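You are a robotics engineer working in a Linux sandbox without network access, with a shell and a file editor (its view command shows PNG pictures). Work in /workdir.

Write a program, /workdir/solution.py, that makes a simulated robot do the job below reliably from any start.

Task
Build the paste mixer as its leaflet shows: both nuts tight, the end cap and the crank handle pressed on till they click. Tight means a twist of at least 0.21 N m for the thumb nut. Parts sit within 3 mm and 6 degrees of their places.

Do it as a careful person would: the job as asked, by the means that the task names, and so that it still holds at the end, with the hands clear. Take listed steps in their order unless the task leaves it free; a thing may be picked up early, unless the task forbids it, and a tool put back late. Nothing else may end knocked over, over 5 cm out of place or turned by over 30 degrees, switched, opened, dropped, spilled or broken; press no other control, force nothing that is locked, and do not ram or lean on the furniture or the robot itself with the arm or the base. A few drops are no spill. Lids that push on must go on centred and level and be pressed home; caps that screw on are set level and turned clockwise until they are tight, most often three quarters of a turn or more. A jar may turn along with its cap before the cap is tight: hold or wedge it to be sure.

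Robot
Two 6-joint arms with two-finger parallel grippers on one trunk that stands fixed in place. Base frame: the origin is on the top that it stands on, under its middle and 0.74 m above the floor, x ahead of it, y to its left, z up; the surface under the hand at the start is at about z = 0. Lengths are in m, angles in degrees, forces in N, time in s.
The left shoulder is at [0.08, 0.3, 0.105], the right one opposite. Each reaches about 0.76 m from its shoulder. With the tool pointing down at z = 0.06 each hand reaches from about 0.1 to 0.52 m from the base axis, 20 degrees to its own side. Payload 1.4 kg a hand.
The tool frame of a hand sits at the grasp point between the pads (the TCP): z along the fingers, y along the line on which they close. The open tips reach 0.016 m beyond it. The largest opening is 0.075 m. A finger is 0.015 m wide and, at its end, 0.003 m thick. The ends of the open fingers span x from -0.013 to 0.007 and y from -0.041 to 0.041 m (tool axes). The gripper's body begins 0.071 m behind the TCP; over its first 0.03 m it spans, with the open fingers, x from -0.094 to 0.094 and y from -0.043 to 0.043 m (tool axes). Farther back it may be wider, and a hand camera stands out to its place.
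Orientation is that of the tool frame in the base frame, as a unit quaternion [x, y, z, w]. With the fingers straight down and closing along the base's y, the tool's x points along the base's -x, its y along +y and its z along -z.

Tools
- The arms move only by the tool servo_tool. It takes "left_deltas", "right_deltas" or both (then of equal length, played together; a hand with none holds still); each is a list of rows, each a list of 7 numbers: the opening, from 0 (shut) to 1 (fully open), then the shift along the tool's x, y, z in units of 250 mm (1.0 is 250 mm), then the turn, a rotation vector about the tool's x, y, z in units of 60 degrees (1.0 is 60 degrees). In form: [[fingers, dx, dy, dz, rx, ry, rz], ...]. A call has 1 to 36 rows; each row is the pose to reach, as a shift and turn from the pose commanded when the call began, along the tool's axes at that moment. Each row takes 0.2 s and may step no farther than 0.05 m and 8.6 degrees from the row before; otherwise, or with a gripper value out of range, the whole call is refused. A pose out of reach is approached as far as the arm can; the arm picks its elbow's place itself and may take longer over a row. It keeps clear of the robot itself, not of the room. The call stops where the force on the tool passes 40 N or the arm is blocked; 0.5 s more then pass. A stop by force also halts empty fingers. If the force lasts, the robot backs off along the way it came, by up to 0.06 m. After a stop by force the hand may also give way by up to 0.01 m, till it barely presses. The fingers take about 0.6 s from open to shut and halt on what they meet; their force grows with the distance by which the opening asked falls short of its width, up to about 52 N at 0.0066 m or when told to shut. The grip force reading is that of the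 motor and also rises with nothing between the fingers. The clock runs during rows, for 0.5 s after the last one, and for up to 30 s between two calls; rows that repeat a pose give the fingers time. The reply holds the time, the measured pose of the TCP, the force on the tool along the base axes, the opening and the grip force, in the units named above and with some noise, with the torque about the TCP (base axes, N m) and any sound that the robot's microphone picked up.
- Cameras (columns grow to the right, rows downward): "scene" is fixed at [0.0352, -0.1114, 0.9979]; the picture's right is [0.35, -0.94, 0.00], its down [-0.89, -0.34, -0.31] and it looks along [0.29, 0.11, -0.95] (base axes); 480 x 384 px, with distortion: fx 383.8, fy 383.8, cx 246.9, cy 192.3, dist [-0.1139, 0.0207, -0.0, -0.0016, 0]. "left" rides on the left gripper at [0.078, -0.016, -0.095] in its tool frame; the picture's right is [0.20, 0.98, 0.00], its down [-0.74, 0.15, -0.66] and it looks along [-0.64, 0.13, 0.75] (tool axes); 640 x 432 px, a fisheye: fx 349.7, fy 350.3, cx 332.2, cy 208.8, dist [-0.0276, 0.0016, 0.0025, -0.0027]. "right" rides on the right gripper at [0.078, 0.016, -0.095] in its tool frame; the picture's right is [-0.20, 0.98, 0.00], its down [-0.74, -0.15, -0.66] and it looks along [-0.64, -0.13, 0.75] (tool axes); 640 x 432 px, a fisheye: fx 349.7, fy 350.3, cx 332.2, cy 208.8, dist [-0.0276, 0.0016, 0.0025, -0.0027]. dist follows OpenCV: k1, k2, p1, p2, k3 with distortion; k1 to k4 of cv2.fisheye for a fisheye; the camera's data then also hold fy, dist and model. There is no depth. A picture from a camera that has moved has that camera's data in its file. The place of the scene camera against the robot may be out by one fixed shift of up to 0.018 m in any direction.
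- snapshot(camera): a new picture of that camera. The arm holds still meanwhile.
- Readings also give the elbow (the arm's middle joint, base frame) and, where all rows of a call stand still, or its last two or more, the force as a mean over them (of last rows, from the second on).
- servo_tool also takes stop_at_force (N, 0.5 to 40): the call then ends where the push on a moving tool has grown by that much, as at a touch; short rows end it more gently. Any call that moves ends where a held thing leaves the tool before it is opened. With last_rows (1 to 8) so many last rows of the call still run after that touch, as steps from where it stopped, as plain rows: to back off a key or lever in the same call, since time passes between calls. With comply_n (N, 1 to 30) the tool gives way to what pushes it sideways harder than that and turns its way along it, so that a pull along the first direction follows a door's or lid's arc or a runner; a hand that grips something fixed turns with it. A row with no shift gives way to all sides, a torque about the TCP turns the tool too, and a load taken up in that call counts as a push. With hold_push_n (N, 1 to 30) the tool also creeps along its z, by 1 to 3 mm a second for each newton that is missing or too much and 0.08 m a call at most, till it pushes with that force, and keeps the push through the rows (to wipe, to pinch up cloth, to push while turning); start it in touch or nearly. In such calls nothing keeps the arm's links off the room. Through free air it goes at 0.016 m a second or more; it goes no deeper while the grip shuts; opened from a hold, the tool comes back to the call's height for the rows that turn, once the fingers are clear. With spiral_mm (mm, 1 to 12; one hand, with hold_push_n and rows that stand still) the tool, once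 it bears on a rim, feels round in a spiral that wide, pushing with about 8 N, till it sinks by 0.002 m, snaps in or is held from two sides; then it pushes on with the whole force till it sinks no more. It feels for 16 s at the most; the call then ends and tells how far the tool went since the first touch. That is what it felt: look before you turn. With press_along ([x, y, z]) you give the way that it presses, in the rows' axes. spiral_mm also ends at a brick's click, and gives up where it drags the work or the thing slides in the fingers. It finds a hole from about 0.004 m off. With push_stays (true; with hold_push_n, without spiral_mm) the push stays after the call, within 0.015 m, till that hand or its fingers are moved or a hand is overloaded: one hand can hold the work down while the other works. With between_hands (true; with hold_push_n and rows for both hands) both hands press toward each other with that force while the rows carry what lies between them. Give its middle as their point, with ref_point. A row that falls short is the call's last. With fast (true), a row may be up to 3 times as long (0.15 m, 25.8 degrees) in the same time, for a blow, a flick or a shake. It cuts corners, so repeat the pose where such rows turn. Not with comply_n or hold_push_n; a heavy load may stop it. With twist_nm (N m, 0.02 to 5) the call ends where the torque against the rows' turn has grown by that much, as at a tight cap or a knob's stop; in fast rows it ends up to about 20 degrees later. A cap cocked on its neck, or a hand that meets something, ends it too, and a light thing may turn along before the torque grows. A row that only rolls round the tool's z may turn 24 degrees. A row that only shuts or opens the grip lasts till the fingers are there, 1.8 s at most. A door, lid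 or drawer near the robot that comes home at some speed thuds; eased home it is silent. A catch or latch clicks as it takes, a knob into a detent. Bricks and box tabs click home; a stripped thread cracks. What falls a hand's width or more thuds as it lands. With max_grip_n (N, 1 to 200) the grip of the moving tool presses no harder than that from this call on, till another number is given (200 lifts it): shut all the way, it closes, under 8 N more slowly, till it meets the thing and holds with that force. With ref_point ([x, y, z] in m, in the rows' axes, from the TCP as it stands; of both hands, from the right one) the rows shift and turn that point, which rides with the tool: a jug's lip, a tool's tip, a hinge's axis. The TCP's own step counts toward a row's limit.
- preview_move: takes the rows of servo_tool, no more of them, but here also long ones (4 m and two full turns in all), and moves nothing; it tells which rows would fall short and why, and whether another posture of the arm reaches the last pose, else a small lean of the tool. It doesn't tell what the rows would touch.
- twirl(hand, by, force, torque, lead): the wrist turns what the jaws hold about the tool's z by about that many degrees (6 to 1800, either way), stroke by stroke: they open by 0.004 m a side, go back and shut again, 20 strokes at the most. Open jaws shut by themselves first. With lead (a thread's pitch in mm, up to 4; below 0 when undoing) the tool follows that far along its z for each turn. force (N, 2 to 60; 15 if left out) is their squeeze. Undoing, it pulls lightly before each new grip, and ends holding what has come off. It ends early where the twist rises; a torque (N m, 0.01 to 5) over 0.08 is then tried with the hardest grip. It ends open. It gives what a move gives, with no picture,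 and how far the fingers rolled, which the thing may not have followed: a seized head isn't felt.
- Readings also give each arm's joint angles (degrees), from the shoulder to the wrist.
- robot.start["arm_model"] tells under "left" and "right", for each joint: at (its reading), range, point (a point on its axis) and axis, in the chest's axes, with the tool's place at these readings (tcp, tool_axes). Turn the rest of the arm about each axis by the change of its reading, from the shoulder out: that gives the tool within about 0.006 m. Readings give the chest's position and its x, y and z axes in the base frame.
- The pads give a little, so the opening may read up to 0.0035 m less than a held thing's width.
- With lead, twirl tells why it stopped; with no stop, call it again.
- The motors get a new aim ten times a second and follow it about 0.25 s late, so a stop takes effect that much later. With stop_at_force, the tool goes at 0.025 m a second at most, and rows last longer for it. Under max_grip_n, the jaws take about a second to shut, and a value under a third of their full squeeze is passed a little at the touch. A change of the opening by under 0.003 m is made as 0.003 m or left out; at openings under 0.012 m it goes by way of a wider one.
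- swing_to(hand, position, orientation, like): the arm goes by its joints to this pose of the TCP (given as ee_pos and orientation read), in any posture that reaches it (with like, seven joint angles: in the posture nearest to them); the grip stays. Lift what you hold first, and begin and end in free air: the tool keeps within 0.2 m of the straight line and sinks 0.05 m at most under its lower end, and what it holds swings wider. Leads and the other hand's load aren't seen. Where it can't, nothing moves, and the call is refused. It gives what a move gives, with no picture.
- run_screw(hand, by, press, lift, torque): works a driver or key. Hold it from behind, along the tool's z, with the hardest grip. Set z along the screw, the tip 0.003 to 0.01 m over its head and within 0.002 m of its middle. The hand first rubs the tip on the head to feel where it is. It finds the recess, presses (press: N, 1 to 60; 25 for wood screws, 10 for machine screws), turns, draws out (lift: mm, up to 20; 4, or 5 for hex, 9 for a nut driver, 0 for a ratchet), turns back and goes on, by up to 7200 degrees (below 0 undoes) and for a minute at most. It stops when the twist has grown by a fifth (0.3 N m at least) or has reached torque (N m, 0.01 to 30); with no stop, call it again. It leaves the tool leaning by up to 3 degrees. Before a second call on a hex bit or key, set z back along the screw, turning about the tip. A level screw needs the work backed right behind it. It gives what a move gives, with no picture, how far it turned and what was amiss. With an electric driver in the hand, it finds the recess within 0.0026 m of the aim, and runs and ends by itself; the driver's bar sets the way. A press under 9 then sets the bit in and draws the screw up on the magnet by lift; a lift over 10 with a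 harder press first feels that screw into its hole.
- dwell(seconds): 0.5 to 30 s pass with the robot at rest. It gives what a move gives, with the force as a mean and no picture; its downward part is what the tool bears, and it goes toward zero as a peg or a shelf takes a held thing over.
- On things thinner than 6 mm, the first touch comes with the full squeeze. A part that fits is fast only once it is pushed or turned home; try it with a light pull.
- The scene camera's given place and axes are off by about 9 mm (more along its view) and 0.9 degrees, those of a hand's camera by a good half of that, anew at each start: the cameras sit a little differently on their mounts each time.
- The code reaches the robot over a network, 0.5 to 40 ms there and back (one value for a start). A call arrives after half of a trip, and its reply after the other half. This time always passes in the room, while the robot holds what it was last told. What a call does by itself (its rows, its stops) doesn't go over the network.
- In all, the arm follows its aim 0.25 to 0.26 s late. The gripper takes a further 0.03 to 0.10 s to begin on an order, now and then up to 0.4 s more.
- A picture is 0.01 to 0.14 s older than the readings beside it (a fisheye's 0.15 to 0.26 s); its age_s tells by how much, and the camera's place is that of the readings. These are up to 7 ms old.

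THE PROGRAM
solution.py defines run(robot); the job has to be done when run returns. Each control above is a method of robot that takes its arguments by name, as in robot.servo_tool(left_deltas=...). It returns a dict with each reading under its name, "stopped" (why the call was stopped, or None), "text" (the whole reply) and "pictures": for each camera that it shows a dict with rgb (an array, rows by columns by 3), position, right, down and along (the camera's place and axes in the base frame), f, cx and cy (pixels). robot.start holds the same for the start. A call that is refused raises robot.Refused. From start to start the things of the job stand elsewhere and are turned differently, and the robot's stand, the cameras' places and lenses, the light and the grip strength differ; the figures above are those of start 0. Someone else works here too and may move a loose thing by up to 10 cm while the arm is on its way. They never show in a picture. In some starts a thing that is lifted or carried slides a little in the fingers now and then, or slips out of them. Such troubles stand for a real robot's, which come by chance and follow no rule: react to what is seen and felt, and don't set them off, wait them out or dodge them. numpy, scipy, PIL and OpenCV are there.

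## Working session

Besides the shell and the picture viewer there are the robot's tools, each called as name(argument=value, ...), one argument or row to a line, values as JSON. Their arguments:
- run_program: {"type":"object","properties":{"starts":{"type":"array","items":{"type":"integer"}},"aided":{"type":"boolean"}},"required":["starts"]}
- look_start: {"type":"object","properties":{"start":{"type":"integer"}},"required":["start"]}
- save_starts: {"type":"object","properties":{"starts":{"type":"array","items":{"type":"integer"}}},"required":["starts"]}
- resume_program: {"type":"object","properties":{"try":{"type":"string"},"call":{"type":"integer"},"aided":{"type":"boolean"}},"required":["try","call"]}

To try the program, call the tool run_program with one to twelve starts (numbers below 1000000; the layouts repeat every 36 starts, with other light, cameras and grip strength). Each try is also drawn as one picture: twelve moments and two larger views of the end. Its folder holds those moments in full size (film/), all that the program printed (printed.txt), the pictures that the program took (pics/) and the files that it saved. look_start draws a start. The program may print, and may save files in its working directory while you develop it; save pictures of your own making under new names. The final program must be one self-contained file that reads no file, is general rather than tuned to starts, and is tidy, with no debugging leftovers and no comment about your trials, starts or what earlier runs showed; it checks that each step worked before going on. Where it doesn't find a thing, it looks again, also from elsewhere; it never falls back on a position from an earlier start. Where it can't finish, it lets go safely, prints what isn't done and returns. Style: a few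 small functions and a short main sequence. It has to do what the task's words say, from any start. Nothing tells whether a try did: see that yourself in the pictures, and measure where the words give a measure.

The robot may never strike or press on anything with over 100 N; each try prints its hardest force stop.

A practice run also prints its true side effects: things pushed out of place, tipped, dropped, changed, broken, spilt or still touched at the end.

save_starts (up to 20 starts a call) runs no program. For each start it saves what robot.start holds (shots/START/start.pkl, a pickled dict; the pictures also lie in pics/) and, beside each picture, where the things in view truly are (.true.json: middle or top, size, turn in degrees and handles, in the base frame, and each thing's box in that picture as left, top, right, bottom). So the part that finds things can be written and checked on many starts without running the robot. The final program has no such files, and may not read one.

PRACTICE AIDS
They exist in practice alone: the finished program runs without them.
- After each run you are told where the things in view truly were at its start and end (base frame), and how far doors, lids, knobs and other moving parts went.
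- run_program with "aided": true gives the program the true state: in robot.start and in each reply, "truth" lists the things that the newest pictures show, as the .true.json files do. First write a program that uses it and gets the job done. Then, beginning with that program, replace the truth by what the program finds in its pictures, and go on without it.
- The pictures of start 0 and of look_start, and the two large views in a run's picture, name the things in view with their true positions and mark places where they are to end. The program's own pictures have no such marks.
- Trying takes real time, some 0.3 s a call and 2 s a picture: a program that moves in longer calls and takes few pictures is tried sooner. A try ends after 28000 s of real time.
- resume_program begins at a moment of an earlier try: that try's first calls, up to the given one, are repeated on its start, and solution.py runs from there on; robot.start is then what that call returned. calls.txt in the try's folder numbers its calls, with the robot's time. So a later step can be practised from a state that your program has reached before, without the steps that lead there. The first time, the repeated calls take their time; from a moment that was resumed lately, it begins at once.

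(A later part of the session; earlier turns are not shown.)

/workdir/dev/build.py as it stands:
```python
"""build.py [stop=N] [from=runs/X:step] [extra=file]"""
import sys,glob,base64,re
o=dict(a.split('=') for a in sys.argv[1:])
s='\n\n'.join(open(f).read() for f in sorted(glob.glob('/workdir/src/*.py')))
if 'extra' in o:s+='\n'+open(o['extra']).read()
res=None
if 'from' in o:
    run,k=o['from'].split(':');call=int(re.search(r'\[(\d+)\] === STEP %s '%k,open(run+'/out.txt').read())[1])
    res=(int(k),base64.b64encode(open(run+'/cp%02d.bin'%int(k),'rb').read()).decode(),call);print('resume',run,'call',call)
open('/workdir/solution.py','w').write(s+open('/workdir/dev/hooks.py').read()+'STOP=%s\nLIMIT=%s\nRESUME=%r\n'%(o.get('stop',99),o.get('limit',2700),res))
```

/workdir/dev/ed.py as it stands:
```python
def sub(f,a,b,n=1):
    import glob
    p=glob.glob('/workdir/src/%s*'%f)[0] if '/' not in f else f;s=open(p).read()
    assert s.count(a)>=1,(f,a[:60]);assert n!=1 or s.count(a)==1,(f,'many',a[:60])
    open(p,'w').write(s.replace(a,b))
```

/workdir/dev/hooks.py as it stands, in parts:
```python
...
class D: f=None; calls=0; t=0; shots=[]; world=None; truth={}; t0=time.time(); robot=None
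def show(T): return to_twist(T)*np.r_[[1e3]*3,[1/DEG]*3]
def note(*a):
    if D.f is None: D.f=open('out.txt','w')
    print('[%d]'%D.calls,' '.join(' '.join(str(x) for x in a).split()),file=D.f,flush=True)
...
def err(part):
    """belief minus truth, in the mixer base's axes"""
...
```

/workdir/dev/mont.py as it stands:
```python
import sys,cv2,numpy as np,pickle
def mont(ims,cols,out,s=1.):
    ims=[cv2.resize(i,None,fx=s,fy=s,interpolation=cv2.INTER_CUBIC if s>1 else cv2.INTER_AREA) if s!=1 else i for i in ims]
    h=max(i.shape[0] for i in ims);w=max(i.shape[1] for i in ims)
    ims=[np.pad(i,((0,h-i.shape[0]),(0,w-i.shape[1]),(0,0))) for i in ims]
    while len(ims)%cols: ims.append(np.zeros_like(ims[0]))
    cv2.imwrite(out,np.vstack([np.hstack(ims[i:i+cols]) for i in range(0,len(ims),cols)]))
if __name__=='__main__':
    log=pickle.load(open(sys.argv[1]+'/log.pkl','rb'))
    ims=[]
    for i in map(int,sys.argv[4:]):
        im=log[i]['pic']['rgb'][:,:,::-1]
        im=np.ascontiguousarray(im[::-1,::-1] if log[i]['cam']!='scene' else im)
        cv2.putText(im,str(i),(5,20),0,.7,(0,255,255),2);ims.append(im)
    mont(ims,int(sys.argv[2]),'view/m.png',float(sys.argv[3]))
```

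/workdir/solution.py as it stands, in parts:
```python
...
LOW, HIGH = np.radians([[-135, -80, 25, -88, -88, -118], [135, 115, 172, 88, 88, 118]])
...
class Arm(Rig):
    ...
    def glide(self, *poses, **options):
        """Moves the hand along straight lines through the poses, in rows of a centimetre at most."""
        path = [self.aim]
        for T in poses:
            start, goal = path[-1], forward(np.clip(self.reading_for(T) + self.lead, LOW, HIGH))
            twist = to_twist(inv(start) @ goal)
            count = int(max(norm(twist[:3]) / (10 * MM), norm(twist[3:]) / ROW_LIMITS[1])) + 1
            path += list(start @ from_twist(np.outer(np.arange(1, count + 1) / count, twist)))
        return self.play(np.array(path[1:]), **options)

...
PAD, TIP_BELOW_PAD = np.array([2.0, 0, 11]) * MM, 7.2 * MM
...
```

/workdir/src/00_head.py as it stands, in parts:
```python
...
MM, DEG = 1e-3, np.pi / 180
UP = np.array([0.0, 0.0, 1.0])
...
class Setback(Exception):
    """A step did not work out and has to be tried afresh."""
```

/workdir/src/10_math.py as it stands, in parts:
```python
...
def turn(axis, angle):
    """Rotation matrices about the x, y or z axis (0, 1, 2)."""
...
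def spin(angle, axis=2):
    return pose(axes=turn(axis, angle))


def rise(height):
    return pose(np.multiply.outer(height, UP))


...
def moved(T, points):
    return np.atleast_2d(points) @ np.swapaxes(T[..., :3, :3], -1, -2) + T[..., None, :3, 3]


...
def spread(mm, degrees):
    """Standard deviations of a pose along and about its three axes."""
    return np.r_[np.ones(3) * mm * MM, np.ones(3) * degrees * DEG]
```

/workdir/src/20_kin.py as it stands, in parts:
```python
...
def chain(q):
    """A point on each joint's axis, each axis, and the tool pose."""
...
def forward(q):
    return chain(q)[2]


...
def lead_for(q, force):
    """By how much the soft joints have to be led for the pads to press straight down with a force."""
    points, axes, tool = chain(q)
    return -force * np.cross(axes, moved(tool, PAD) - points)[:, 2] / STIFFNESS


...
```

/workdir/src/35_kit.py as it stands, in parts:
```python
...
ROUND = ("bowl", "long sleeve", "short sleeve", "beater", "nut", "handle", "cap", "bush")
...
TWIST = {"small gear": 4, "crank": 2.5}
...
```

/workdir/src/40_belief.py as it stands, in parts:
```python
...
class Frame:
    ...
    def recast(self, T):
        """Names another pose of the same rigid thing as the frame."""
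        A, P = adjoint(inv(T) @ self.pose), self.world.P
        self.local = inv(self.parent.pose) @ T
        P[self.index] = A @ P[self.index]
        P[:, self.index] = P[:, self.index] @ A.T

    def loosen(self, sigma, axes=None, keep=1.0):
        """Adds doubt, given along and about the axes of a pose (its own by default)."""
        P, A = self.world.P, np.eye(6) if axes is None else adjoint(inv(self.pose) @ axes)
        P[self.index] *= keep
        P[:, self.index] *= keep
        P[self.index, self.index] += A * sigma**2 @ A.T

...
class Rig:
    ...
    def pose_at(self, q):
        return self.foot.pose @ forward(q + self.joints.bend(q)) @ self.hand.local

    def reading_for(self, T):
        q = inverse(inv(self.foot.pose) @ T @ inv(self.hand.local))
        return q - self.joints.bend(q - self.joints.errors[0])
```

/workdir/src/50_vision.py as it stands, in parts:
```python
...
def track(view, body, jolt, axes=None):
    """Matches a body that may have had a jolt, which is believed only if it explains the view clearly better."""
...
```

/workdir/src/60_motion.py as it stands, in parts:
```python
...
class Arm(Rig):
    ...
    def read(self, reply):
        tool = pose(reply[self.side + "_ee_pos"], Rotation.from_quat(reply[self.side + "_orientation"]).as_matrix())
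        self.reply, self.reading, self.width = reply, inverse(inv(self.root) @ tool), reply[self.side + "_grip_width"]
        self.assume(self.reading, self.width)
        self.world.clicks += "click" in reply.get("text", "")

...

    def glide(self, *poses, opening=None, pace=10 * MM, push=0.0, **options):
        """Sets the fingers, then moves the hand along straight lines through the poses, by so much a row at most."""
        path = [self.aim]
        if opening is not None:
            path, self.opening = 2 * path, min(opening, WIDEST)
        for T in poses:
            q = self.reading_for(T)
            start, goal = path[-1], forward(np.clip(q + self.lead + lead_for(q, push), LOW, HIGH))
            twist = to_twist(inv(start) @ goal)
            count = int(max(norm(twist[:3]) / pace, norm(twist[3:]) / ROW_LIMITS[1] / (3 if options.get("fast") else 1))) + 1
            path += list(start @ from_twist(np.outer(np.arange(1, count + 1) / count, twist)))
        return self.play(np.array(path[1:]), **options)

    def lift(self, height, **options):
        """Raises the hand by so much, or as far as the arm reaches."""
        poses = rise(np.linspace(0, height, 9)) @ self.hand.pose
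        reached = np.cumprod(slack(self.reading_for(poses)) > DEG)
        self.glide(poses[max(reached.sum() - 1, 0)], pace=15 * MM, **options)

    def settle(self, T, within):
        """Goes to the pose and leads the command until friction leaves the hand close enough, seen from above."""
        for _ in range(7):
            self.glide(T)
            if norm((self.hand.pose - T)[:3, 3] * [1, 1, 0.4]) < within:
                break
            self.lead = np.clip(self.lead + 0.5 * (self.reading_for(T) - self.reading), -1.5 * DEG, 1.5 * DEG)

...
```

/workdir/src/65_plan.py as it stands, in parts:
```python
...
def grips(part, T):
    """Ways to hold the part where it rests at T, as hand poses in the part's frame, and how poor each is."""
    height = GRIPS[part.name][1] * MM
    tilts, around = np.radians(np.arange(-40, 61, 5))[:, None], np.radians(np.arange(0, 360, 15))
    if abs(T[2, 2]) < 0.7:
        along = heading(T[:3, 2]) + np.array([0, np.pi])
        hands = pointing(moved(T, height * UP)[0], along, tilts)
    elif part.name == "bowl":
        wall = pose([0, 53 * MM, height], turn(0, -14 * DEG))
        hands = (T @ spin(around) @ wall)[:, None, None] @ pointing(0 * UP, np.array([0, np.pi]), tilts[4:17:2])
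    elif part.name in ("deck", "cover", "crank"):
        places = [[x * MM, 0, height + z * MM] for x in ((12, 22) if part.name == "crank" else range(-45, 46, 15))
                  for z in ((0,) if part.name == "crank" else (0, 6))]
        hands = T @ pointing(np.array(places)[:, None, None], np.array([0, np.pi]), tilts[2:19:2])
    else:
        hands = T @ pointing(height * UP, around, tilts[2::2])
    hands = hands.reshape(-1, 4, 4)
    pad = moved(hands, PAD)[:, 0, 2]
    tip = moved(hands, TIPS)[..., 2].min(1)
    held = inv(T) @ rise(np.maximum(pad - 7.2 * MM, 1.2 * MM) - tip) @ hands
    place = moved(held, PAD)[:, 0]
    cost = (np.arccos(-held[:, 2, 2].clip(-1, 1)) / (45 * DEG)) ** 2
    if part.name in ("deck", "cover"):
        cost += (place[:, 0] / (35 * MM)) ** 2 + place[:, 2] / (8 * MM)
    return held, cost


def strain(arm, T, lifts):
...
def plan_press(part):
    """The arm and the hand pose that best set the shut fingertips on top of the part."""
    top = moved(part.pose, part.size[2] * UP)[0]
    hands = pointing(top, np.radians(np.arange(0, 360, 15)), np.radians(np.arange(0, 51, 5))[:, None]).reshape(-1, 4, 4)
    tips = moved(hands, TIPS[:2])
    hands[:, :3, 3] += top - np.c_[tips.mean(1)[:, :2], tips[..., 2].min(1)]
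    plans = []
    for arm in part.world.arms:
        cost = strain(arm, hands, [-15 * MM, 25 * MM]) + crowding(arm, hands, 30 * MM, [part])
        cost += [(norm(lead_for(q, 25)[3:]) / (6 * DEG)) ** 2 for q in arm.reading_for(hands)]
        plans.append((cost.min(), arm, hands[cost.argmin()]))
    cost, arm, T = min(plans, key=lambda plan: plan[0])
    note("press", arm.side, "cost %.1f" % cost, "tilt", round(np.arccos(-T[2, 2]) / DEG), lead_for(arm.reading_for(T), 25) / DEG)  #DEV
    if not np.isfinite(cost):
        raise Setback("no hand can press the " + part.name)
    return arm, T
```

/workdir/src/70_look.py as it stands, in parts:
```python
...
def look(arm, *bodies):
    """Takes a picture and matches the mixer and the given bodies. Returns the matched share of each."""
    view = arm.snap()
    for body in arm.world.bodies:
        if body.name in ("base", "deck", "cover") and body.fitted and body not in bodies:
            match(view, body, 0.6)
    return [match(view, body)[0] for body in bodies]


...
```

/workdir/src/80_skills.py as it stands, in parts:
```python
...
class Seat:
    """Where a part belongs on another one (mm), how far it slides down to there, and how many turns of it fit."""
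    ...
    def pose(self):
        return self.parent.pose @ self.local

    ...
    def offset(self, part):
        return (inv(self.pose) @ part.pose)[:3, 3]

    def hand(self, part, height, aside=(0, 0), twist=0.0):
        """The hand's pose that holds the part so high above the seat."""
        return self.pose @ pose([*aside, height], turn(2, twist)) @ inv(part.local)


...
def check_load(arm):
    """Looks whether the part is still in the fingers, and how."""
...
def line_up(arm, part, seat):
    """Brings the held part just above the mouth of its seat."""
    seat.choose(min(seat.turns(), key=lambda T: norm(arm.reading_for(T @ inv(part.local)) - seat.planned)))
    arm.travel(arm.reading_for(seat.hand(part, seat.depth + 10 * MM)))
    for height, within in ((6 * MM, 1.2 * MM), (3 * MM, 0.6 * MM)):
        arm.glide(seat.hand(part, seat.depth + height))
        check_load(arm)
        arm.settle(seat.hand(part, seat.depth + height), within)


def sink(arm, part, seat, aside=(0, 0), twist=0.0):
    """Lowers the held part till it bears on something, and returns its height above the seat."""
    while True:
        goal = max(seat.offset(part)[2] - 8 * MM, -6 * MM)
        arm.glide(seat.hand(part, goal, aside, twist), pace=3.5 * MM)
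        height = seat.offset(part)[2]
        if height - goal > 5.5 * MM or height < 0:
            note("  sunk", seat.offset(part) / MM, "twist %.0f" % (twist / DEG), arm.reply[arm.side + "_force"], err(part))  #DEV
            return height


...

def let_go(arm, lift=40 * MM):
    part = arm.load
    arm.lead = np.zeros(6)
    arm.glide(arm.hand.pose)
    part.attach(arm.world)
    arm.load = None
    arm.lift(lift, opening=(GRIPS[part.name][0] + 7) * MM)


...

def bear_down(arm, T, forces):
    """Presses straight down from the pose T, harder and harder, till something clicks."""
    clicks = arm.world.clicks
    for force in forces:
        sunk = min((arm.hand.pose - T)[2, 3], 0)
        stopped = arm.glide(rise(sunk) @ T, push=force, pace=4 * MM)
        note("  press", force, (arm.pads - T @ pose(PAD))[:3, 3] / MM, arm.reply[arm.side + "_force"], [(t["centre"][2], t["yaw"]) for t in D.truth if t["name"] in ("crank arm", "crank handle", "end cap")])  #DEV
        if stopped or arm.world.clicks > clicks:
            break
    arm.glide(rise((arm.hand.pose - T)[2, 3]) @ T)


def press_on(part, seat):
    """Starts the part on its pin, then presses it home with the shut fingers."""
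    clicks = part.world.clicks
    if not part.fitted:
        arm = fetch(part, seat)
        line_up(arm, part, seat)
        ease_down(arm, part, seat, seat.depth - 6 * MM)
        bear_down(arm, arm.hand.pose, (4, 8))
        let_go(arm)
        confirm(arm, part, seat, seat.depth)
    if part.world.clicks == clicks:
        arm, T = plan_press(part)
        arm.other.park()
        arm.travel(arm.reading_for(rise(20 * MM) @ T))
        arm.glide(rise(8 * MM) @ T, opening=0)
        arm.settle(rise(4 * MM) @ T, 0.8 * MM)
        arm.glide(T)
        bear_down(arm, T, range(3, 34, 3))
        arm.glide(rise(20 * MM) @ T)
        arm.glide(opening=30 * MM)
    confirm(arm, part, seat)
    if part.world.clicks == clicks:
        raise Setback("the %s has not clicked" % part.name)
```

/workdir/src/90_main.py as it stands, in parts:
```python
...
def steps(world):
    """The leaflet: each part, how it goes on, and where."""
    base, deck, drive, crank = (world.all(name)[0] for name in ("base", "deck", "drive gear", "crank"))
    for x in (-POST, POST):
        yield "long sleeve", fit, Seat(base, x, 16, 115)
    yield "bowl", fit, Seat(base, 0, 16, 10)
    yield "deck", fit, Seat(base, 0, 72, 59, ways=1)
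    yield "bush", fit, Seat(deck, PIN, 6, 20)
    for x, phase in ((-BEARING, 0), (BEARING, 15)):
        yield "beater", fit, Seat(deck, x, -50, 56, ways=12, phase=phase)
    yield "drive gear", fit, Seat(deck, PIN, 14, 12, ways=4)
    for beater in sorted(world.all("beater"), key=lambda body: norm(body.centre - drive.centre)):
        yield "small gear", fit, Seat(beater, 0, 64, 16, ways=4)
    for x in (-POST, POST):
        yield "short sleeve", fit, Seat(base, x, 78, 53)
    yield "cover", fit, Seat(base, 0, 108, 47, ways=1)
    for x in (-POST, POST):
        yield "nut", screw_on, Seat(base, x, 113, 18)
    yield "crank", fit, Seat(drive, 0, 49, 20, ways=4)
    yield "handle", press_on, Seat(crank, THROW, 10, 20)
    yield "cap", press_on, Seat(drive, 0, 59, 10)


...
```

View /workdir/view/m.png

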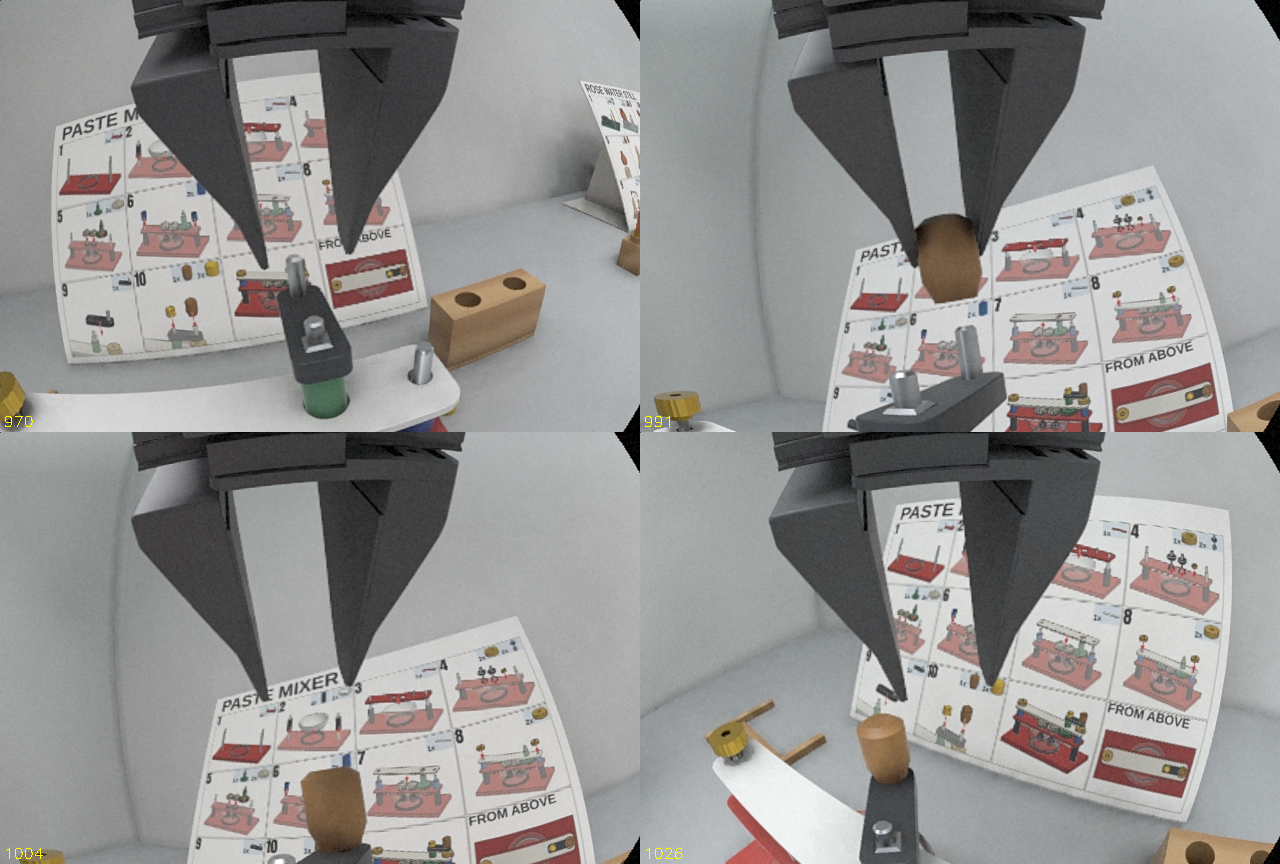

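```bash
cd /workdir && cat > /tmp/e.py <<'E'
import sys;sys.path.insert(0,'/workdir/dev')
from ed import sub
sub('20','''    """By how much the soft joints have to be led for the pads to press straight down with a force."""
    points, axes, tool = chain(q)
    return -force * np.cross(axes, moved(tool, PAD) - points)[:, 2] / STIFFNESS''','''    """By how much the soft joints have to be led for the pads to exert a force."""
    points, axes, tool = chain(q)
    return np.cross(axes, moved(tool, PAD) - points) @ force / STIFFNESS''')
sub('60','pace=10 * MM, push=0.0, **options','pace=10 * MM, **options')
sub('60','''            q = self.reading_for(T)
            start, goal = path[-1], forward(np.clip(q + self.lead + lead_for(q, push), LOW, HIGH))
''','''            start, goal = path[-1], forward(np.clip(self.reading_for(T) + self.lead, LOW, HIGH))
''')
sub('60','''    def lift(self''','''    def leaning(self, T, force):
        """The pose to make for, so that the hand exerts a force while something holds it at T."""
        q = self.reading_for(T)
        return self.pose_at(q + lead_for(q, force))

    def lift(self''')
sub('65','lead_for(q, 25)','lead_for(q, 25 * UP)')
sub('65','lead_for(arm.reading_for(T), 25)','lead_for(arm.reading_for(T), -25 * UP)')
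sub('65','((12, 22) if','((4, 14) if')
sub('65','''        cost += (place[:, 0] / (35 * MM)) ** 2 + place[:, 2] / (8 * MM)
''','''        cost += (place[:, 0] / (35 * MM)) ** 2 + place[:, 2] / (8 * MM)
    if part.name == "crank":
        cost += place[:, 0] / (15 * MM)
''')
sub('90','Seat(drive, 0, 49, 20, ways=4)','Seat(drive, 0, 49, 20, ways=1)')
s=open('/workdir/src/80_skills.py').read()
a=s.index('def bear_down');b=s.index('def press_on')
s=s[:a]+'''def bear_down(arm, forces):
    """Presses straight down, harder and harder, till something clicks or the hand slips."""
    clicks, T = arm.world.clicks, arm.hand.pose
    for force in forces:
        sunk = np.clip((arm.hand.pose - T)[2, 3], -10 * MM, 0)
        stopped = arm.glide(arm.leaning(rise(sunk) @ T, -force * UP), pace=4 * MM)
        shift = (arm.hand.pose - T)[:3, 3]
        note("  press", force, shift / MM, arm.reply[arm.side + "_force"], [(t["centre"][2], t["yaw"], t["tilt"]) for t in D.truth if t["name"] in ("crank arm", "crank handle", "end cap")])  #DEV
        if stopped or arm.world.clicks > clicks or norm(shift * [2, 2, 1]) > 20 * MM:
            break
    arm.glide(arm.hand.pose)


'''+s[b:]
s=s.replace('bear_down(arm, arm.hand.pose, (4, 8))','bear_down(arm, (3, 6))').replace('bear_down(arm, T, range(3, 34, 3))','bear_down(arm, range(3, 34, 3))')
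open('/workdir/src/80_skills.py','w').write(s)
sub('80','''    for height, within in ((6 * MM, 1.2 * MM), (3 * MM, 0.6 * MM)):
        arm.glide(seat.hand(part, seat.depth + height))
        check_load(arm)
''','''    for height, within in ((6 * MM, 1.2 * MM), (3 * MM, 0.6 * MM)):
        arm.glide(seat.hand(part, seat.depth + height))
        check_load(arm)
        if seat.parent.name not in FRAMEWORK:
            seat.parent.loosen(spread([0.3, 0.3, 0], 0.3))
            share = track(arm.view, seat.parent, spread([0.5, 0.5, 0], [0.5, 0.5, 5 * (seat.parent.name not in ROUND)]))
            note("  parent %.2f" % share, show(seat.parent.local), err(seat.parent))  #DEV
''')
sub('70','body.name in ("base", "deck", "cover") and','body.name in FRAMEWORK and')
sub('35','PAIRS = ','FRAMEWORK = ("base", "deck", "cover")\nPAIRS = ')
E
python3 /tmp/e.py; cat > /tmp/x1.py <<'E'
_ed=ease_down
def ease_down(arm,part,seat,floor=0.0):
    if part.name!='crank': return _ed(arm,part,seat,floor)
    for trial_,(N,f,tw) in enumerate([(2,1.5,0),(2,1.5,0),(3,2.5,0),(3,2.5,0),(2,2,3),(2,2,-3),(2,2,6),(2,2,0)]):
        aside=1.6*MM*turn(2,2.4*trial_)[:2,0]
        arm.lead=np.zeros(6)
        arm.glide(seat.hand(part,16*MM,aside,tw*DEG),pace=5*MM)
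        h=sink(arm,part,seat,aside,tw*DEG)
        if h<7*MM: note('DIRECT');continue
        T=seat.hand(part,h-1*MM,twist=tw*DEG)
        for k in range(10):
            th=np.pi/4+k*np.pi+(k//3)*np.pi/2+0.15*np.sin(k*1.7)
            arm.glide(arm.leaning(T,seat.pose[:3,:3]@[f*np.cos(th),f*np.sin(th),-N]),pace=4*MM)
            note('   rub',N,f,tw,round(th/DEG)%360,show(inv(seat.pose)@part.pose),arm.reply[arm.side+'_force'])
            if seat.offset(part)[2]<h-2*MM: break
        if trial_<7:
            sink(arm,part,seat)
            arm.glide(seat.hand(part,23*MM),pace=5*MM);check_load(arm)
    return _ed(arm,part,seat,floor)
E
python3 dev/build.py from=runs/019_start8:15 extra=/tmp/x1.py limit=2000; grep -n "STEP 15" runs/01[6-9]*/out.txt
```

```text
resume runs/019_start8 call 813
runs/019_start8/out.txt:1:[813] === STEP 15 crank t 0 real 0 cpu 0
```

resume_program(
  try="016_start8",
  call=813,
  aided=true,
)

```text
start 8: the program ran to its end; ended at 1014 s after 191 calls; force stops 0; side effects: none; picture: runs/020_start8/film.png
truly, at the start (base frame, m): mixer base middle [0.355, 0.03, 0.066], turned -90.0 degrees; mixer bowl middle [0.224, 0.305, 0.024], turned 85.0 degrees; gear deck middle [0.39, 0.315, 0.025], turned -93.0 degrees; gear cover middle [0.471, 0.31, 0.015], turned -93.0 degrees; long sleeve middle [0.46, 0.154, 0.028], turned -96.0 degrees; short sleeve middle [0.218, 0.095, 0.015], turned -10.0 degrees; beater middle [0.372, -0.212, 0.013], turned 158.0 degrees; small gear middle [0.329, -0.364, 0.01], turned 64.0 degrees; long sleeve middle [0.232, -0.036, 0.028], turned 10.0 degrees; short sleeve middle [0.362, -0.298, 0.015], turned 57.0 degrees; beater middle [0.117, -0.129, 0.013], turned 93.0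 degrees; small gear middle [0.561, -0.223, 0.01], turned 59.0 degrees; bush middle [0.223, 0.199, 0.004], turned -11.0 degrees; drive gear middle [0.214, -0.406, 0.035], turned -122.0 degrees; crank arm middle [0.166, -0.053, 0.015], turned 8.0 degrees; thumb nut middle [0.496, -0.005, 0.007], turned -20.0 degrees
truly, at the end (base frame, m): mixer base middle [0.355, 0.03, 0.066], turned -90.0 degrees; mixer bowl middle [0.356, 0.027, 0.04], turned -52.0 degrees; gear deck middle [0.356, 0.03, 0.085], turned -90.0 degrees; gear cover middle [0.354, 0.03, 0.111], turned -90.0 degrees; long sleeve middle [0.355, 0.134, 0.044], turned -96.0 degrees; short sleeve middle [0.355, 0.134, 0.093], turned -24.0 degrees; beater middle [0.355, 0.048, 0.064], turned 107.0 degrees; small gear middle [0.356, 0.012, 0.096], turned 165.0 degrees; long sleeve middle [0.355, -0.074, 0.044], turned -19.0 degrees; short sleeve middle [0.355, -0.074, 0.093], turned 118.0 degrees; beater middle [0.356, 0.012, 0.064], turned 161.0 degrees; small gear middle [0.355, 0.048, 0.096], turned 9.0 degrees; drive gear middle [0.353, -0.03, 0.121], turned -28.0 degrees; crank arm middle [0.331, -0.018, 0.15], turned 152.0 degrees; thumb nut middle [0.355, 0.134, 0.127], turned 11.0 degrees; thumb nut middle [0.099, -0.076, 0.007], turned 81.0 degrees
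handle: the handle has not clicked
handle: the handle has not clicked
handle: the handle has not clicked
handle: the handle has not clicked
handle: the handle has not clicked
Not done: the handle and all that follows it.
```

```bash
cd /workdir && cat $(ls -d runs/* | tail -1)/out.txt | cut -c1-170 | head -190
```

```text
[813] === STEP 15 crank t 0 real 0 cpu 0
[813] plan crank left cost 2.9 2 tilt 30
[824] gripped crank width 21.0 off [-0.8 -0.1 -0.3] | err [-0.5 -3. 0.2] tilt 0/0 dyaw 0
[826] held 0.95 [ 0.2 0.4 -0.2 -0.3 -0.2 0.9] w 21.0 | err [-0.7 -2.7 1. ] tilt 0/0 dyaw -1
[829] held 0.79 [ 0.1 -0. 0. -0.2 0. -0. ] w 21.0 | err [-0.9 0.3 1. ] tilt 1/1 dyaw -1
[829] parent 0.77 [ 60.8 0.2 13.9 0.1 0.1 -89.7] | err [-0.3 -0.9 0. ] tilt 0/0 dyaw 0
[834] held 0.84 [ 0.1 0. -0.1 -0. 0.1 -0.1] w 21.0 | err [-0.9 0.3 0.6] tilt 0/1 dyaw -0
[834] jolt drive gear 0.79 -> 0.92
[834] parent 0.92 [ 60.4 0.7 14. 0.1 -0.2 -89.9] | err [-0.8 -0.4 0.1] tilt 0/0 dyaw 0
[837] sunk [ 0.9 -0.3 10.9] twist 0 [0.6, -0.7, 3.7] | err [ 0.7 -0.5 0.1] tilt 1/2 dyaw 0
[838] rub 2 1.5 0 45 [ 3.9 1.6 10.6 0.8 -0.4 -0.4] [-4.2, 6.6, -3.5]
[839] rub 2 1.5 0 234 [-0.5 -4.2 5.1 -0.9 -0.1 0.4] [2.8, -5.0, 2.5]
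[840] sunk [-0.5 0.3 -0.7] twist 0 [0.0, 0.2, 1.1] | err [-0.5 -0. 0.7] tilt 1/1 dyaw -0
[842] held 0.82 [ 0. -0. 0. -0. 0. 0.] w 21.0 | err [-0.6 0.4 -0. ] tilt 0/1 dyaw -0
[846] sunk [-0.8 0.5 -0.2] twist 0 [1.1, -2.1, 4.6] | err [-0.3 0.3 1.2] tilt 1/1 dyaw -0
[846] DIRECT
[850] sunk [-0. -1.2 -0.1] twist 0 [0.5, -1.1, 1.3] | err [0.1 0.5 0.3] tilt 1/1 dyaw -0
[850] DIRECT
[853] sunk [ 0.4 0.7 -0.5] twist 0 [0.8, -2.3, 3.5] | err [-0.1 0. 0.8] tilt 1/1 dyaw -1
[853] DIRECT
[856] sunk [-1. -0.3 -0.2] twist 3 [2.5, -5.0, 5.8] | err [-0.2 0.5 1.2] tilt 1/1 dyaw 0
[856] DIRECT
[859] sunk [-0. -0.6 10.6] twist -3 [1.4, -1.5, 4.1] | err [-0.5 0.4 -0.3] tilt 1/1 dyaw -1
[860] rub 2 2 -3 45 [ 4.3 1.9 10.7 0.7 -0.3 -3.4] [-0.2, 2.8, 1.5]
[861] rub 2 2 -3 234 [-1.4 -4.6 6.4 -0.9 0.1 -2.7] [0.4, -2.1, -0.1]
[862] sunk [ 0.7 1. -0.9] twist 0 [-3.1, 5.1, -2.6] | err [ 0. -0.1 0.6] tilt 0/1 dyaw -0
[864] held 0.82 [ 0. -0. -0.1 -0. 0. -0.1] w 21.0 | err [-0.4 0.2 0.7] tilt 0/1 dyaw -1
[867] sunk [-0.2 0.7 9.6] twist 6 [1.1, -1.1, 4.3] | err [ 0. -0.3 -0.1] tilt 1/1 dyaw 0
[868] rub 2 2 6 45 [ 4. 3.5 9.6 1. -0.4 5.6] [-0.8, 2.5, 1.3]
[869] rub 2 2 6 234 [-2. -3.8 9.7 -0.6 0.5 6.4] [-0.4, -0.7, 0.6]
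[870] rub 2 2 6 43 [ 4.7 2.1 3.2 -0.2 -1.1 5.6] [0.0, -0.4, 1.0]
[871] sunk [-0.6 -0.2 -0.6] twist 0 [1.0, -1.7, 2.9] | err [-0.8 0.9 0.6] tilt 1/1 dyaw -0
[873] held 0.83 [-0. -0. -0.1 -0.1 -0.1 0.1] w 21.0 | err [-1.1 0.6 0.5] tilt 0/1 dyaw 0
[876] sunk [-1.2 0.2 10.8] twist 0 [0.9, -2.4, 4.1] | err [0.1 0.5 1. ] tilt 1/2 dyaw 0
[877] rub 2 2 0 45 [ 4.8 2.8 4.3 0.3 -1. -0.3] [0.2, 1.3, -1.2]
[878] sunk [ 0.6 1.1 -0.5] twist 0 [2.4, -3.3, 4.4] | err [ 0.3 -0.1 0.9] tilt 1/1 dyaw -1
[881] jolt crank 0.51 -> 0.72
[881] FITTED crank 0.72 [-0. 0.1 -1.3 -0. 2.9 0.4] | err [-0.5 2.8 0.2] tilt 3/5 dyaw 1
[881] === STEP 16 handle t 897 real 282 cpu 2
[881] plan handle right cost 2.6 2 tilt 60
[895] gripped handle width 21.0 off [-0.1 -0.5 -0.4] | -
[897] held 0.91 [ 0.3 -0.3 -0.7 -0. 0.9 -0.4] w 21.0 | -
[900] held 0.76 [ 0.2 0. -0.2 -0.2 0.5 0.2] w 21.0 | -
[900] jolt crank 0.21 -> 0.55
[900] parent 0.55 [ 0.3 -0.3 48.9 0. 0.4 5.8] | err [1.2 2.2 1.9] tilt 2/5 dyaw 6
[906] held 0.88 [ 0.2 0. -0.2 -0.2 0.5 0.1] w 21.0 | -
[906] parent 0.57 [ 0.3 -0.3 48.9 0.1 0.5 5.9] | err [1.2 2.1 1.8] tilt 2/5 dyaw 6
[913] sunk [ 3.3 0.3 16.8] twist 0 [0.2, 0.8, 1.6] | -
[920] sunk [ 2.8 0.6 16.6] twist -0 [0.4, 0.3, 2.0] | -
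[921] press 3 [-4. -1. -5.] [-0.5, 1.5, 3.8] [(0.146, 179.0, 13)]
[922] press 6 [-5.5 -1.5 -9.2] [-0.3, -0.9, 6.3] [(0.144, 179.0, 17)]
[926] jolt handle 0.01 -> 0.82
[926] FITTED handle 0.82 [-0.4 8.8 -2.2 -3. -1.8 1. ] | -
[926] press right cost 0.7 tilt 20 [ 0. 4.8 3.9 3.7 0.4 -0.1]
[934] press 3 [-0.6 -1.4 -2.7] [-2.1, -1.9, -1.8] [(0.147, 177.0, 9)]
[935] press 6 [-3. -3. -6.8] [-1.2, -1.6, 1.2] [(0.146, 178.0, 14)]
[936] press 9 [ -5. -4. -11.9] [-1.6, -0.4, 4.3] [(0.144, 176.0, 19)]
[937] press 12 [ -7. -2.6 -14.9] [-0.7, 2.3, 8.7] [(0.144, 174.0, 22)]
[941] jolt handle 0.63 -> 0.88
[941] FITTED handle 0.88 [ 0.8 9.7 -0.5 -5.6 -3.6 1. ] | -
[941] SETBACK the handle has not clicked
[941] press right cost 0.7 tilt 20 [ 0. 4.8 3.9 3.8 0.2 -0. ]
[949] press 3 [-1.8 -1.8 -3.5] [-3.2, -2.8, -2.0] [(0.147, 171.0, 15)]
[950] press 6 [-4.2 -1.6 -7.6] [1.3, 1.9, 4.8] [(0.145, 170.0, 19)]
[951] press 9 [ -5.5 -1.3 -10.3] [1.1, 0.6, 6.0] [(0.144, 168.0, 22)]
[952] press 12 [ -6.9 -0.1 -13.6] [1.4, 3.4, 9.2] [(0.143, 166.0, 25)]
[953] press 15 [ -8. 0.5 -15.7] [-0.4, 1.3, 9.4] [(0.143, 165.0, 27)]
[957] jolt handle 0.02 -> 0.61
[957] FITTED handle 0.61 [ 0.7 7.2 2.9 -3.3 -0.2 6.9] | -
[957] SETBACK the handle has not clicked
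[957] press right cost 0.7 tilt 20 [ 0. 4.9 3.9 3.8 0.2 -0. ]
[964] press 3 [-2.3 -2. -3.8] [0.9, 1.6, 2.0] [(0.148, 164.0, 17)]
[965] press 6 [-5.4 -2.9 -8.9] [-0.3, -0.1, 1.5] [(0.146, 164.0, 22)]
[966] press 9 [ -7.3 -2.8 -12.8] [-2.4, -1.7, 4.2] [(0.145, 162.0, 24)]
[970] FITTED handle 0.07 [ 0.7 4. 0. -0.3 0.3 9.1] | -
[970] SETBACK the handle has not clicked
[970] press right cost 0.7 tilt 20 [ 0. 4.9 3.8 3.7 0.1 -0. ]
[979] press 3 [-1.4 -0.4 -3.7] [-4.8, -4.6, -4.7] [(0.148, 162.0, 17)]
[980] press 6 [-2.7 0.1 -8.5] [2.7, 2.7, 5.1] [(0.146, 161.0, 22)]
[981] press 9 [ -2.9 -1. -11.6] [1.1, 1.2, 6.2] [(0.145, 158.0, 24)]
[982] press 12 [ -6. -5.9 -27.3] [-3.4, -3.6, 0.2] [(0.148, 153.0, 18)]
[986] FITTED handle 0.07 [ 0.3 1.8 -0. -0. 0.1 9.7] | -
[986] SETBACK the handle has not clicked
[986] press right cost 0.7 tilt 20 [ 0. 4.8 3.9 3.8 0.2 -0. ]
[997] press 3 [-1. -1.1 -4.1] [-1.0, -2.1, 0.0] [(0.15, 152.0, 13)]
[998] press 6 [ -2.3 -3.2 -15.8] [0.6, 0.3, 0.3] [(0.15, 152.0, 13)]
[999] press 9 [ -4.8 -5.7 -27.4] [2.9, 2.5, 2.2] [(0.15, 152.0, 14)]
[1003] FITTED handle 0.05 [ 0.1 0.8 -0. 0. 0. 9.8] | -
[1003] SETBACK the handle has not clicked
[1004] END t 1014 real 684 cpu 5
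```

```bash
cd /workdir && cat > /tmp/e.py <<'E'
import sys;sys.path.insert(0,'/workdir/dev')
from ed import sub
sub('90','''    yield "crank", fit,''','''    drive.recast(max(drive.pose @ spin(np.arange(4) * np.pi / 2), key=lambda T: T[:3, 0] @ base.pose[:3, 0]))
    yield "crank", fit,''')
sub('80','spread([0.5, 0.5, 0], [0.5, 0.5, 5 * (seat.parent.name not in ROUND)])','spread([1.5, 1.5, 0.3], [2, 2, 4 * (seat.parent.name not in ROUND)])')
s=open('/workdir/src/80_skills.py').read()
a=s.index('def ease_down');b=s.index('def let_go')
s=s[:a]+'''def rub(arm, part, seat, twist):
    """Slides the held part to and fro on what it bears on, from corner to corner, till it drops."""
    height = seat.offset(part)[2]
    T = seat.hand(part, height - MM, twist=twist)
    for angle in np.radians([45, 233, 37, 135, 323, 127]):
        arm.glide(arm.leaning(T, seat.pose[:3, :3] @ turn(2, angle) @ [1.5, 0, -2]), pace=4 * MM)
        note("   rub", show(inv(seat.pose) @ part.pose))  #DEV
        if seat.offset(part)[2] < height - 2 * MM:
            return True
    return False


def ease_down(arm, part, seat, floor=0.0):
    """Lowers the held part onto its seat; where it catches, it is rubbed about, then lifted and tried afresh."""
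    height, tries, twist = sink(arm, part, seat), 0, 0.0
    while height > floor + min(2.5 + 0.5 * tries, 4) * MM:
        if not rub(arm, part, seat, twist):
            tries += 1
            if tries > (9 if part.name in TWIST else 3):
                raise Setback("the %s does not go down" % part.name)
            twist = TWIST.get(part.name, 0) * DEG * ((tries + 1) // 2) * (-1) ** tries
            arm.lead = np.zeros(6)
            arm.glide(seat.hand(part, height + 4 * MM))
            check_load(arm)
            arm.settle(seat.hand(part, height + 3 * MM, twist=twist), 0.8 * MM)
        height = sink(arm, part, seat, twist)


'''+s[b:]
open('/workdir/src/80_skills.py','w').write(s)
sub('80','def sink(arm, part, seat, aside=(0, 0), twist=0.0)','def sink(arm, part, seat, twist=0.0)')
sub('80','goal, aside, twist)','goal, twist)')
sub('80','height, aside=(0, 0), twist=0.0)','height, twist=0.0)')
sub('80','pose([*aside, height], turn(2, twist))','rise(height) @ spin(twist)')
sub('80','twist=twist','twist',0)
E
python3 /tmp/e.py; python3 dev/build.py from=runs/019_start8:15 limit=700
```

```text
resume runs/019_start8 call 813
```

resume_program(
  try="016_start8",
  call=813,
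  aided=true,
)

```text
start 8: the program ran to its end; ended at 972 s after 158 calls; force stops 0; side effects: none; picture: runs/021_start8/film.png
truly, at the start (base frame, m): mixer base middle [0.355, 0.03, 0.066], turned -90.0 degrees; mixer bowl middle [0.224, 0.305, 0.024], turned 85.0 degrees; gear deck middle [0.39, 0.315, 0.025], turned -93.0 degrees; gear cover middle [0.471, 0.31, 0.015], turned -93.0 degrees; long sleeve middle [0.46, 0.154, 0.028], turned -96.0 degrees; short sleeve middle [0.218, 0.095, 0.015], turned -10.0 degrees; beater middle [0.372, -0.212, 0.013], turned 158.0 degrees; small gear middle [0.329, -0.364, 0.01], turned 64.0 degrees; long sleeve middle [0.232, -0.036, 0.028], turned 10.0 degrees; short sleeve middle [0.362, -0.298, 0.015], turned 57.0 degrees; beater middle [0.117, -0.129, 0.013], turned 93.0 degrees; small gear middle [0.561, -0.223, 0.01], turned 59.0 degrees; bush middle [0.223, 0.199, 0.004], turned -11.0 degrees; drive gear middle [0.214, -0.406, 0.035], turned -122.0 degrees; crank arm middle [0.166, -0.053, 0.015], turned 8.0 degrees; thumb nut middle [0.496, -0.005, 0.007], turned -20.0 degrees
truly, at the end (base frame, m): mixer base middle [0.355, 0.03, 0.066], turned -90.0 degrees; mixer bowl middle [0.356, 0.027, 0.04], turned -52.0 degrees; gear deck middle [0.355, 0.031, 0.085], turned -90.0 degrees; gear cover middle [0.355, 0.029, 0.111], turned -90.0 degrees; small gear middle [0.354, 0.012, 0.096], turned 119.0 degrees; long sleeve middle [0.355, -0.074, 0.044], turned -19.0 degrees; short sleeve middle [0.355, -0.074, 0.093], turned 118.0 degrees; drive gear middle [0.356, -0.033, 0.121], turned 17.0 degrees; crank arm middle [0.365, -0.058, 0.152], turned -75.0 degrees; thumb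 nut middle [0.355, 0.134, 0.127], turned 11.0 degrees; thumb nut middle [0.099, -0.076, 0.007], turned 81.0 degrees; crank handle middle [0.374, -0.082, 0.156], turned -58.0 degrees; end cap middle [0.408, -0.132, 0.007], turned -12.0 degrees; column middle [0.265, -0.535, 0.024], turned -90.0 degrees; plate rest middle [0.429, 0.312, 0.006], turned -93.0 degrees; dome middle [0.365, -0.555, 0.029], turned -90.0 degrees
handle: the handle has not clicked
handle: the handle has not clicked
handle: the handle has not clicked
handle: the handle has not clicked
handle: the handle has not clicked
Not done: the handle and all that follows it.
```

```bash
cd /workdir && cat $(ls -d runs/* | tail -1)/out.txt | cut -c1-250 | head -100
```

```text
[813] === STEP 15 crank t 0 real 0 cpu 0
[813] plan crank left cost 2.6 2 tilt 30
[826] gripped crank width 21.0 off [-0.3 -0.5 -0.9] | err [-0.4 -0.1 0.1] tilt 0/0 dyaw -0
[828] held 0.99 [-0.4 0.3 -0.4 -0.1 -0.4 -0.3] w 21.0 | err [-0.8 0.1 1.6] tilt 0/0 dyaw 0
[831] held 0.92 [-0. -0. 0.1 0.2 0.1 0.1] w 21.0 | err [ 1.1 -0.6 1.4] tilt 1/1 dyaw 0
[831] parent 0.62 [61. 0.3 13.9 0.1 -0. 0.4] | err [-0.1 -0.8 -0. ] tilt 0/0 dyaw 1
[836] held 0.94 [-0. 0. 0. 0.1 -0. 0. ] w 21.0 | err [0.7 0. 1.2] tilt 0/1 dyaw 0
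[836] jolt drive gear 0.60 -> 0.75
[836] parent 0.75 [60.7 0.9 13.8 -0.1 -0.9 1.3] | err [-0.9 -0.1 -0.1] tilt 1/0 dyaw 1
[842] sunk [ 2.2 1.3 11.3] twist 0 [3.5, -1.9, 3.7] | err [ 1.4 -0.4 0.4] tilt 2/2 dyaw -0
[843] rub [ 2.6 3.7 11.7 0.7 -0.7 0.3]
[844] rub [-1.5 -3.4 11.1 -0.6 0.2 0.1]
[845] rub [ 2.9 3.5 11.7 0.5 -0.6 0.2]
[846] rub [-1.5 3.1 10.9 0.6 0.2 0.5]
[847] rub [ 2.4 -3.8 8.8 -1. -0.3 -0.4]
[849] sunk [ 2.6 0.1 -0.5] twist 0 [1.2, -1.4, 2.8] | err [ 2.1 -0.5 0.4] tilt 1/1 dyaw 0
[852] jolt crank 0.74 -> 0.95
[852] FITTED crank 0.95 [ 3.6 -0.9 -0.7 0.8 4.2 -0.1] | err [ 1.3 -0.5 0.5] tilt 3/4 dyaw -1
[852] === STEP 16 handle t 857 real 98 cpu 2
[852] plan handle right cost 2.6 2 tilt 60
[864] gripped handle width 21.0 off [-0.3 -0.4 -0.1] | err [ 0.1 -0.9 0. ] tilt 91/90
[866] held 0.92 [ 0.4 -0.2 -0.8 -0.1 1.1 -0.5] w 21.0 | err [ 0.6 -0.9 1.1] tilt 92/91
[869] held 0.85 [ 0.2 0.1 -0.2 -0.2 0.5 0.2] w 21.0 | -
[869] jolt crank 0.78 -> 0.87
[869] parent 0.87 [ 0.5 -0.8 49.1 0. 1.8 -0.9] | err [-0.3 -0.1 0.8] tilt 4/4 dyaw -1
[874] held 0.75 [ 0.2 -0. -0.1 -0.2 0.4 0.1] w 21.0 | -
[874] jolt crank 0.73 -> 0.85
[874] parent 0.85 [ 1.4 -0.9 48.9 -0. 1.9 -1.2] | err [ 0.6 -0.4 0.5] tilt 4/4 dyaw -1
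[882] sunk [ 2.9 -0.4 1.3] twist 0 [0.1, -1.0, 0.2] | -
[883] press 3 [ 0. -1.5 -0.8] [1.6, 0.6, 3.5] [(0.148, -84.0, 5)]
[884] press 6 [ 0.2 -2.4 -1.7] [-2.2, -0.4, 3.5] [(0.148, -84.0, 6)]
[888] FITTED handle 0.95 [ 2.1 -2.2 1.5 0.1 -1.7 -0.4] | -
[888] press right cost 0.7 tilt 20 [ 0. 5. 3.8 3.8 0.2 -0. ]
[897] press 3 [ 0. -0.3 -0.7] [-0.3, 1.6, 3.3] [(0.148, -84.0, 5)]
[898] press 6 [ 0. -0.6 -1.5] [-0.6, -1.4, 3.8] [(0.148, -84.0, 6)]
[899] press 9 [-0.5 -0.3 -2.1] [-3.9, -2.7, 3.3] [(0.148, -85.0, 6)]
[900] press 12 [ 0.9 -2.2 -2.3] [-4.0, -2.4, 6.3] [(0.148, -85.0, 6)]
[901] press 15 [ 0.3 -1.6 -2.8] [-0.9, -1.1, 10.9] [(0.148, -85.0, 7)]
[902] press 18 [ 0.1 -2.1 -3.3] [-1.0, -2.1, 12.5] [(0.148, -85.0, 8)]
[903] press 21 [ 1.3 -8.8 -5.6] [0.4, -1.9, 14.1] [(0.152, -86.0, 18)]
[904] press 24 [ 2.4 -12.3 -7.6] [-0.2, -3.2, 16.4] [(0.152, -86.0, 23)]
[908] jolt handle 0.05 -> 0.55
[908] FITTED handle 0.55 [ 0.7 -6.9 1.3 3. -0.9 -0.4] | err [ 0.5 -1.4 1.8] tilt 7/13
[908] SETBACK the handle has not clicked
[908] press right cost 0.7 tilt 20 [ 0. 5. 3.9 3.8 0.4 -0.1]
[917] press 3 [ 0.1 -0.2 -0.2] [1.4, 0.3, 2.8] [(0.15, -83.0, 13), (0.156, -144.0, 13), (0.007, -12.0, 0)]
[918] press 6 [ 0.3 -0.5 -1. ] [-1.0, -0.9, 4.0] [(0.15, -83.0, 14), (0.156, -144.0, 14), (0.007, -12.0, 0)]
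[919] press 9 [ 1.8 -0.7 -2.1] [-3.4, -4.9, 3.2] [(0.15, -83.0, 16), (0.155, -144.0, 16), (0.007, -12.0, 0)]
[920] press 12 [ 3.7 -2. -2.7] [1.6, -0.2, 9.4] [(0.15, -83.0, 19), (0.155, -143.0, 19), (0.007, -12.0, 0)]
[921] press 15 [ 5.6 -2.1 -3.6] [2.0, 0.2, 12.1] [(0.15, -83.0, 21), (0.154, -142.0, 21), (0.007, -12.0, 0)]
[922] press 18 [ 7.2 -2.4 -4.4] [1.0, -0.8, 12.3] [(0.15, -83.0, 23), (0.153, -141.0, 23), (0.007, -12.0, 0)]
[923] press 21 [ 8.8 -2.8 -5.6] [-1.3, -2.3, 12.4] [(0.15, -83.0, 25), (0.152, -140.0, 25), (0.007, -12.0, 0)]
[924] press 24 [10.2 -3.6 -6.7] [0.7, -1.3, 16.1] [(0.15, -83.0, 27), (0.152, -139.0, 27), (0.007, -12.0, 0)]
[928] FITTED handle 0.05 [-0.4 -3. -0.1 0.2 0.1 -3.4] | err [-2.9 -6.5 -0.2] tilt 5/21
[928] SETBACK the handle has not clicked
[928] press right cost 0.7 tilt 20 [ 0. 5. 3.8 3.7 0.3 -0.1]
[935] press 3 [-0.5 -0.1 -1.6] [0.6, 0.0, 0.3] [(0.151, -82.0, 23), (0.154, -137.0, 23), (0.007, -12.0, 0)]
[936] press 6 [-0.2 -1. -2.1] [0.5, 1.6, 4.4] [(0.151, -82.0, 23), (0.154, -136.0, 23), (0.007, -12.0, 0)]
[937] press 9 [ -6.2 -4.7 -16.5] [2.5, 2.8, 2.4] [(0.152, -78.0, 22), (0.155, -110.0, 22), (0.007, -12.0, 0)]
[941] FITTED handle 0.05 [-0.2 -1.3 -0. 0. 0. -3.7] | err [ -2.1 -10.9 -0.1] tilt 5/21
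[941] SETBACK the handle has not clicked
[941] press right cost 0.7 tilt 20 [ 0. 5. 3.9 3.8 0.3 -0.1]
[951] press 3 [-1. -2.2 -4.8] [1.5, 1.9, 1.1] [(0.152, -78.0, 21), (0.156, -110.0, 21)]
[952] press 6 [ -4.6 -3.1 -14.6] [0.2, -0.1, 0.4] [(0.152, -77.0, 22), (0.155, -100.0, 22)]
[953] press 9 [ -6.8 -4.8 -25.7] [4.0, 2.8, 3.6] [(0.151, -77.0, 23), (0.154, -87.0, 23)]
[957] FITTED handle 0.03 [-0.1 -0.6 -0. 0. 0. -3.8] | err [ -2.7 -12.2 -0.1] tilt 5/21
[957] SETBACK the handle has not clicked
[957] press right cost 0.7 tilt 20 [ 0. 5. 3.8 3.7 0.3 -0. ]
[964] press 3 [-1.4 -1.5 -3.4] [-0.4, 0.7, 1.1] [(0.152, -76.0, 21), (0.156, -82.0, 21), (0.007, -12.0, 0)]
[965] press 6 [ -3.9 -3.1 -13.6] [-4.5, -2.3, -2.2] [(0.152, -76.0, 21), (0.156, -79.0, 21), (0.007, -12.0, 0)]
[966] press 9 [ -6.6 -5.1 -26.8] [-2.6, -1.3, -1.6] [(0.151, -76.0, 22), (0.154, -62.0, 23), (0.007, -12.0, 0)]
[970] FITTED handle 0.02 [-0. -0.3 -0. 0. 0. -3.8] | err [ -1.9 -13.3 -0.1] tilt 5/20
[970] SETBACK the handle has not clicked
[971] END t 972 real 444 cpu 5
```

```bash
cd /workdir && python3 dev/sh.py 021 3 400 852:crank 874:crank 888:handle 908:crank! 888:crank! 2>&1 | tail -3
```

```text
(no output)
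```

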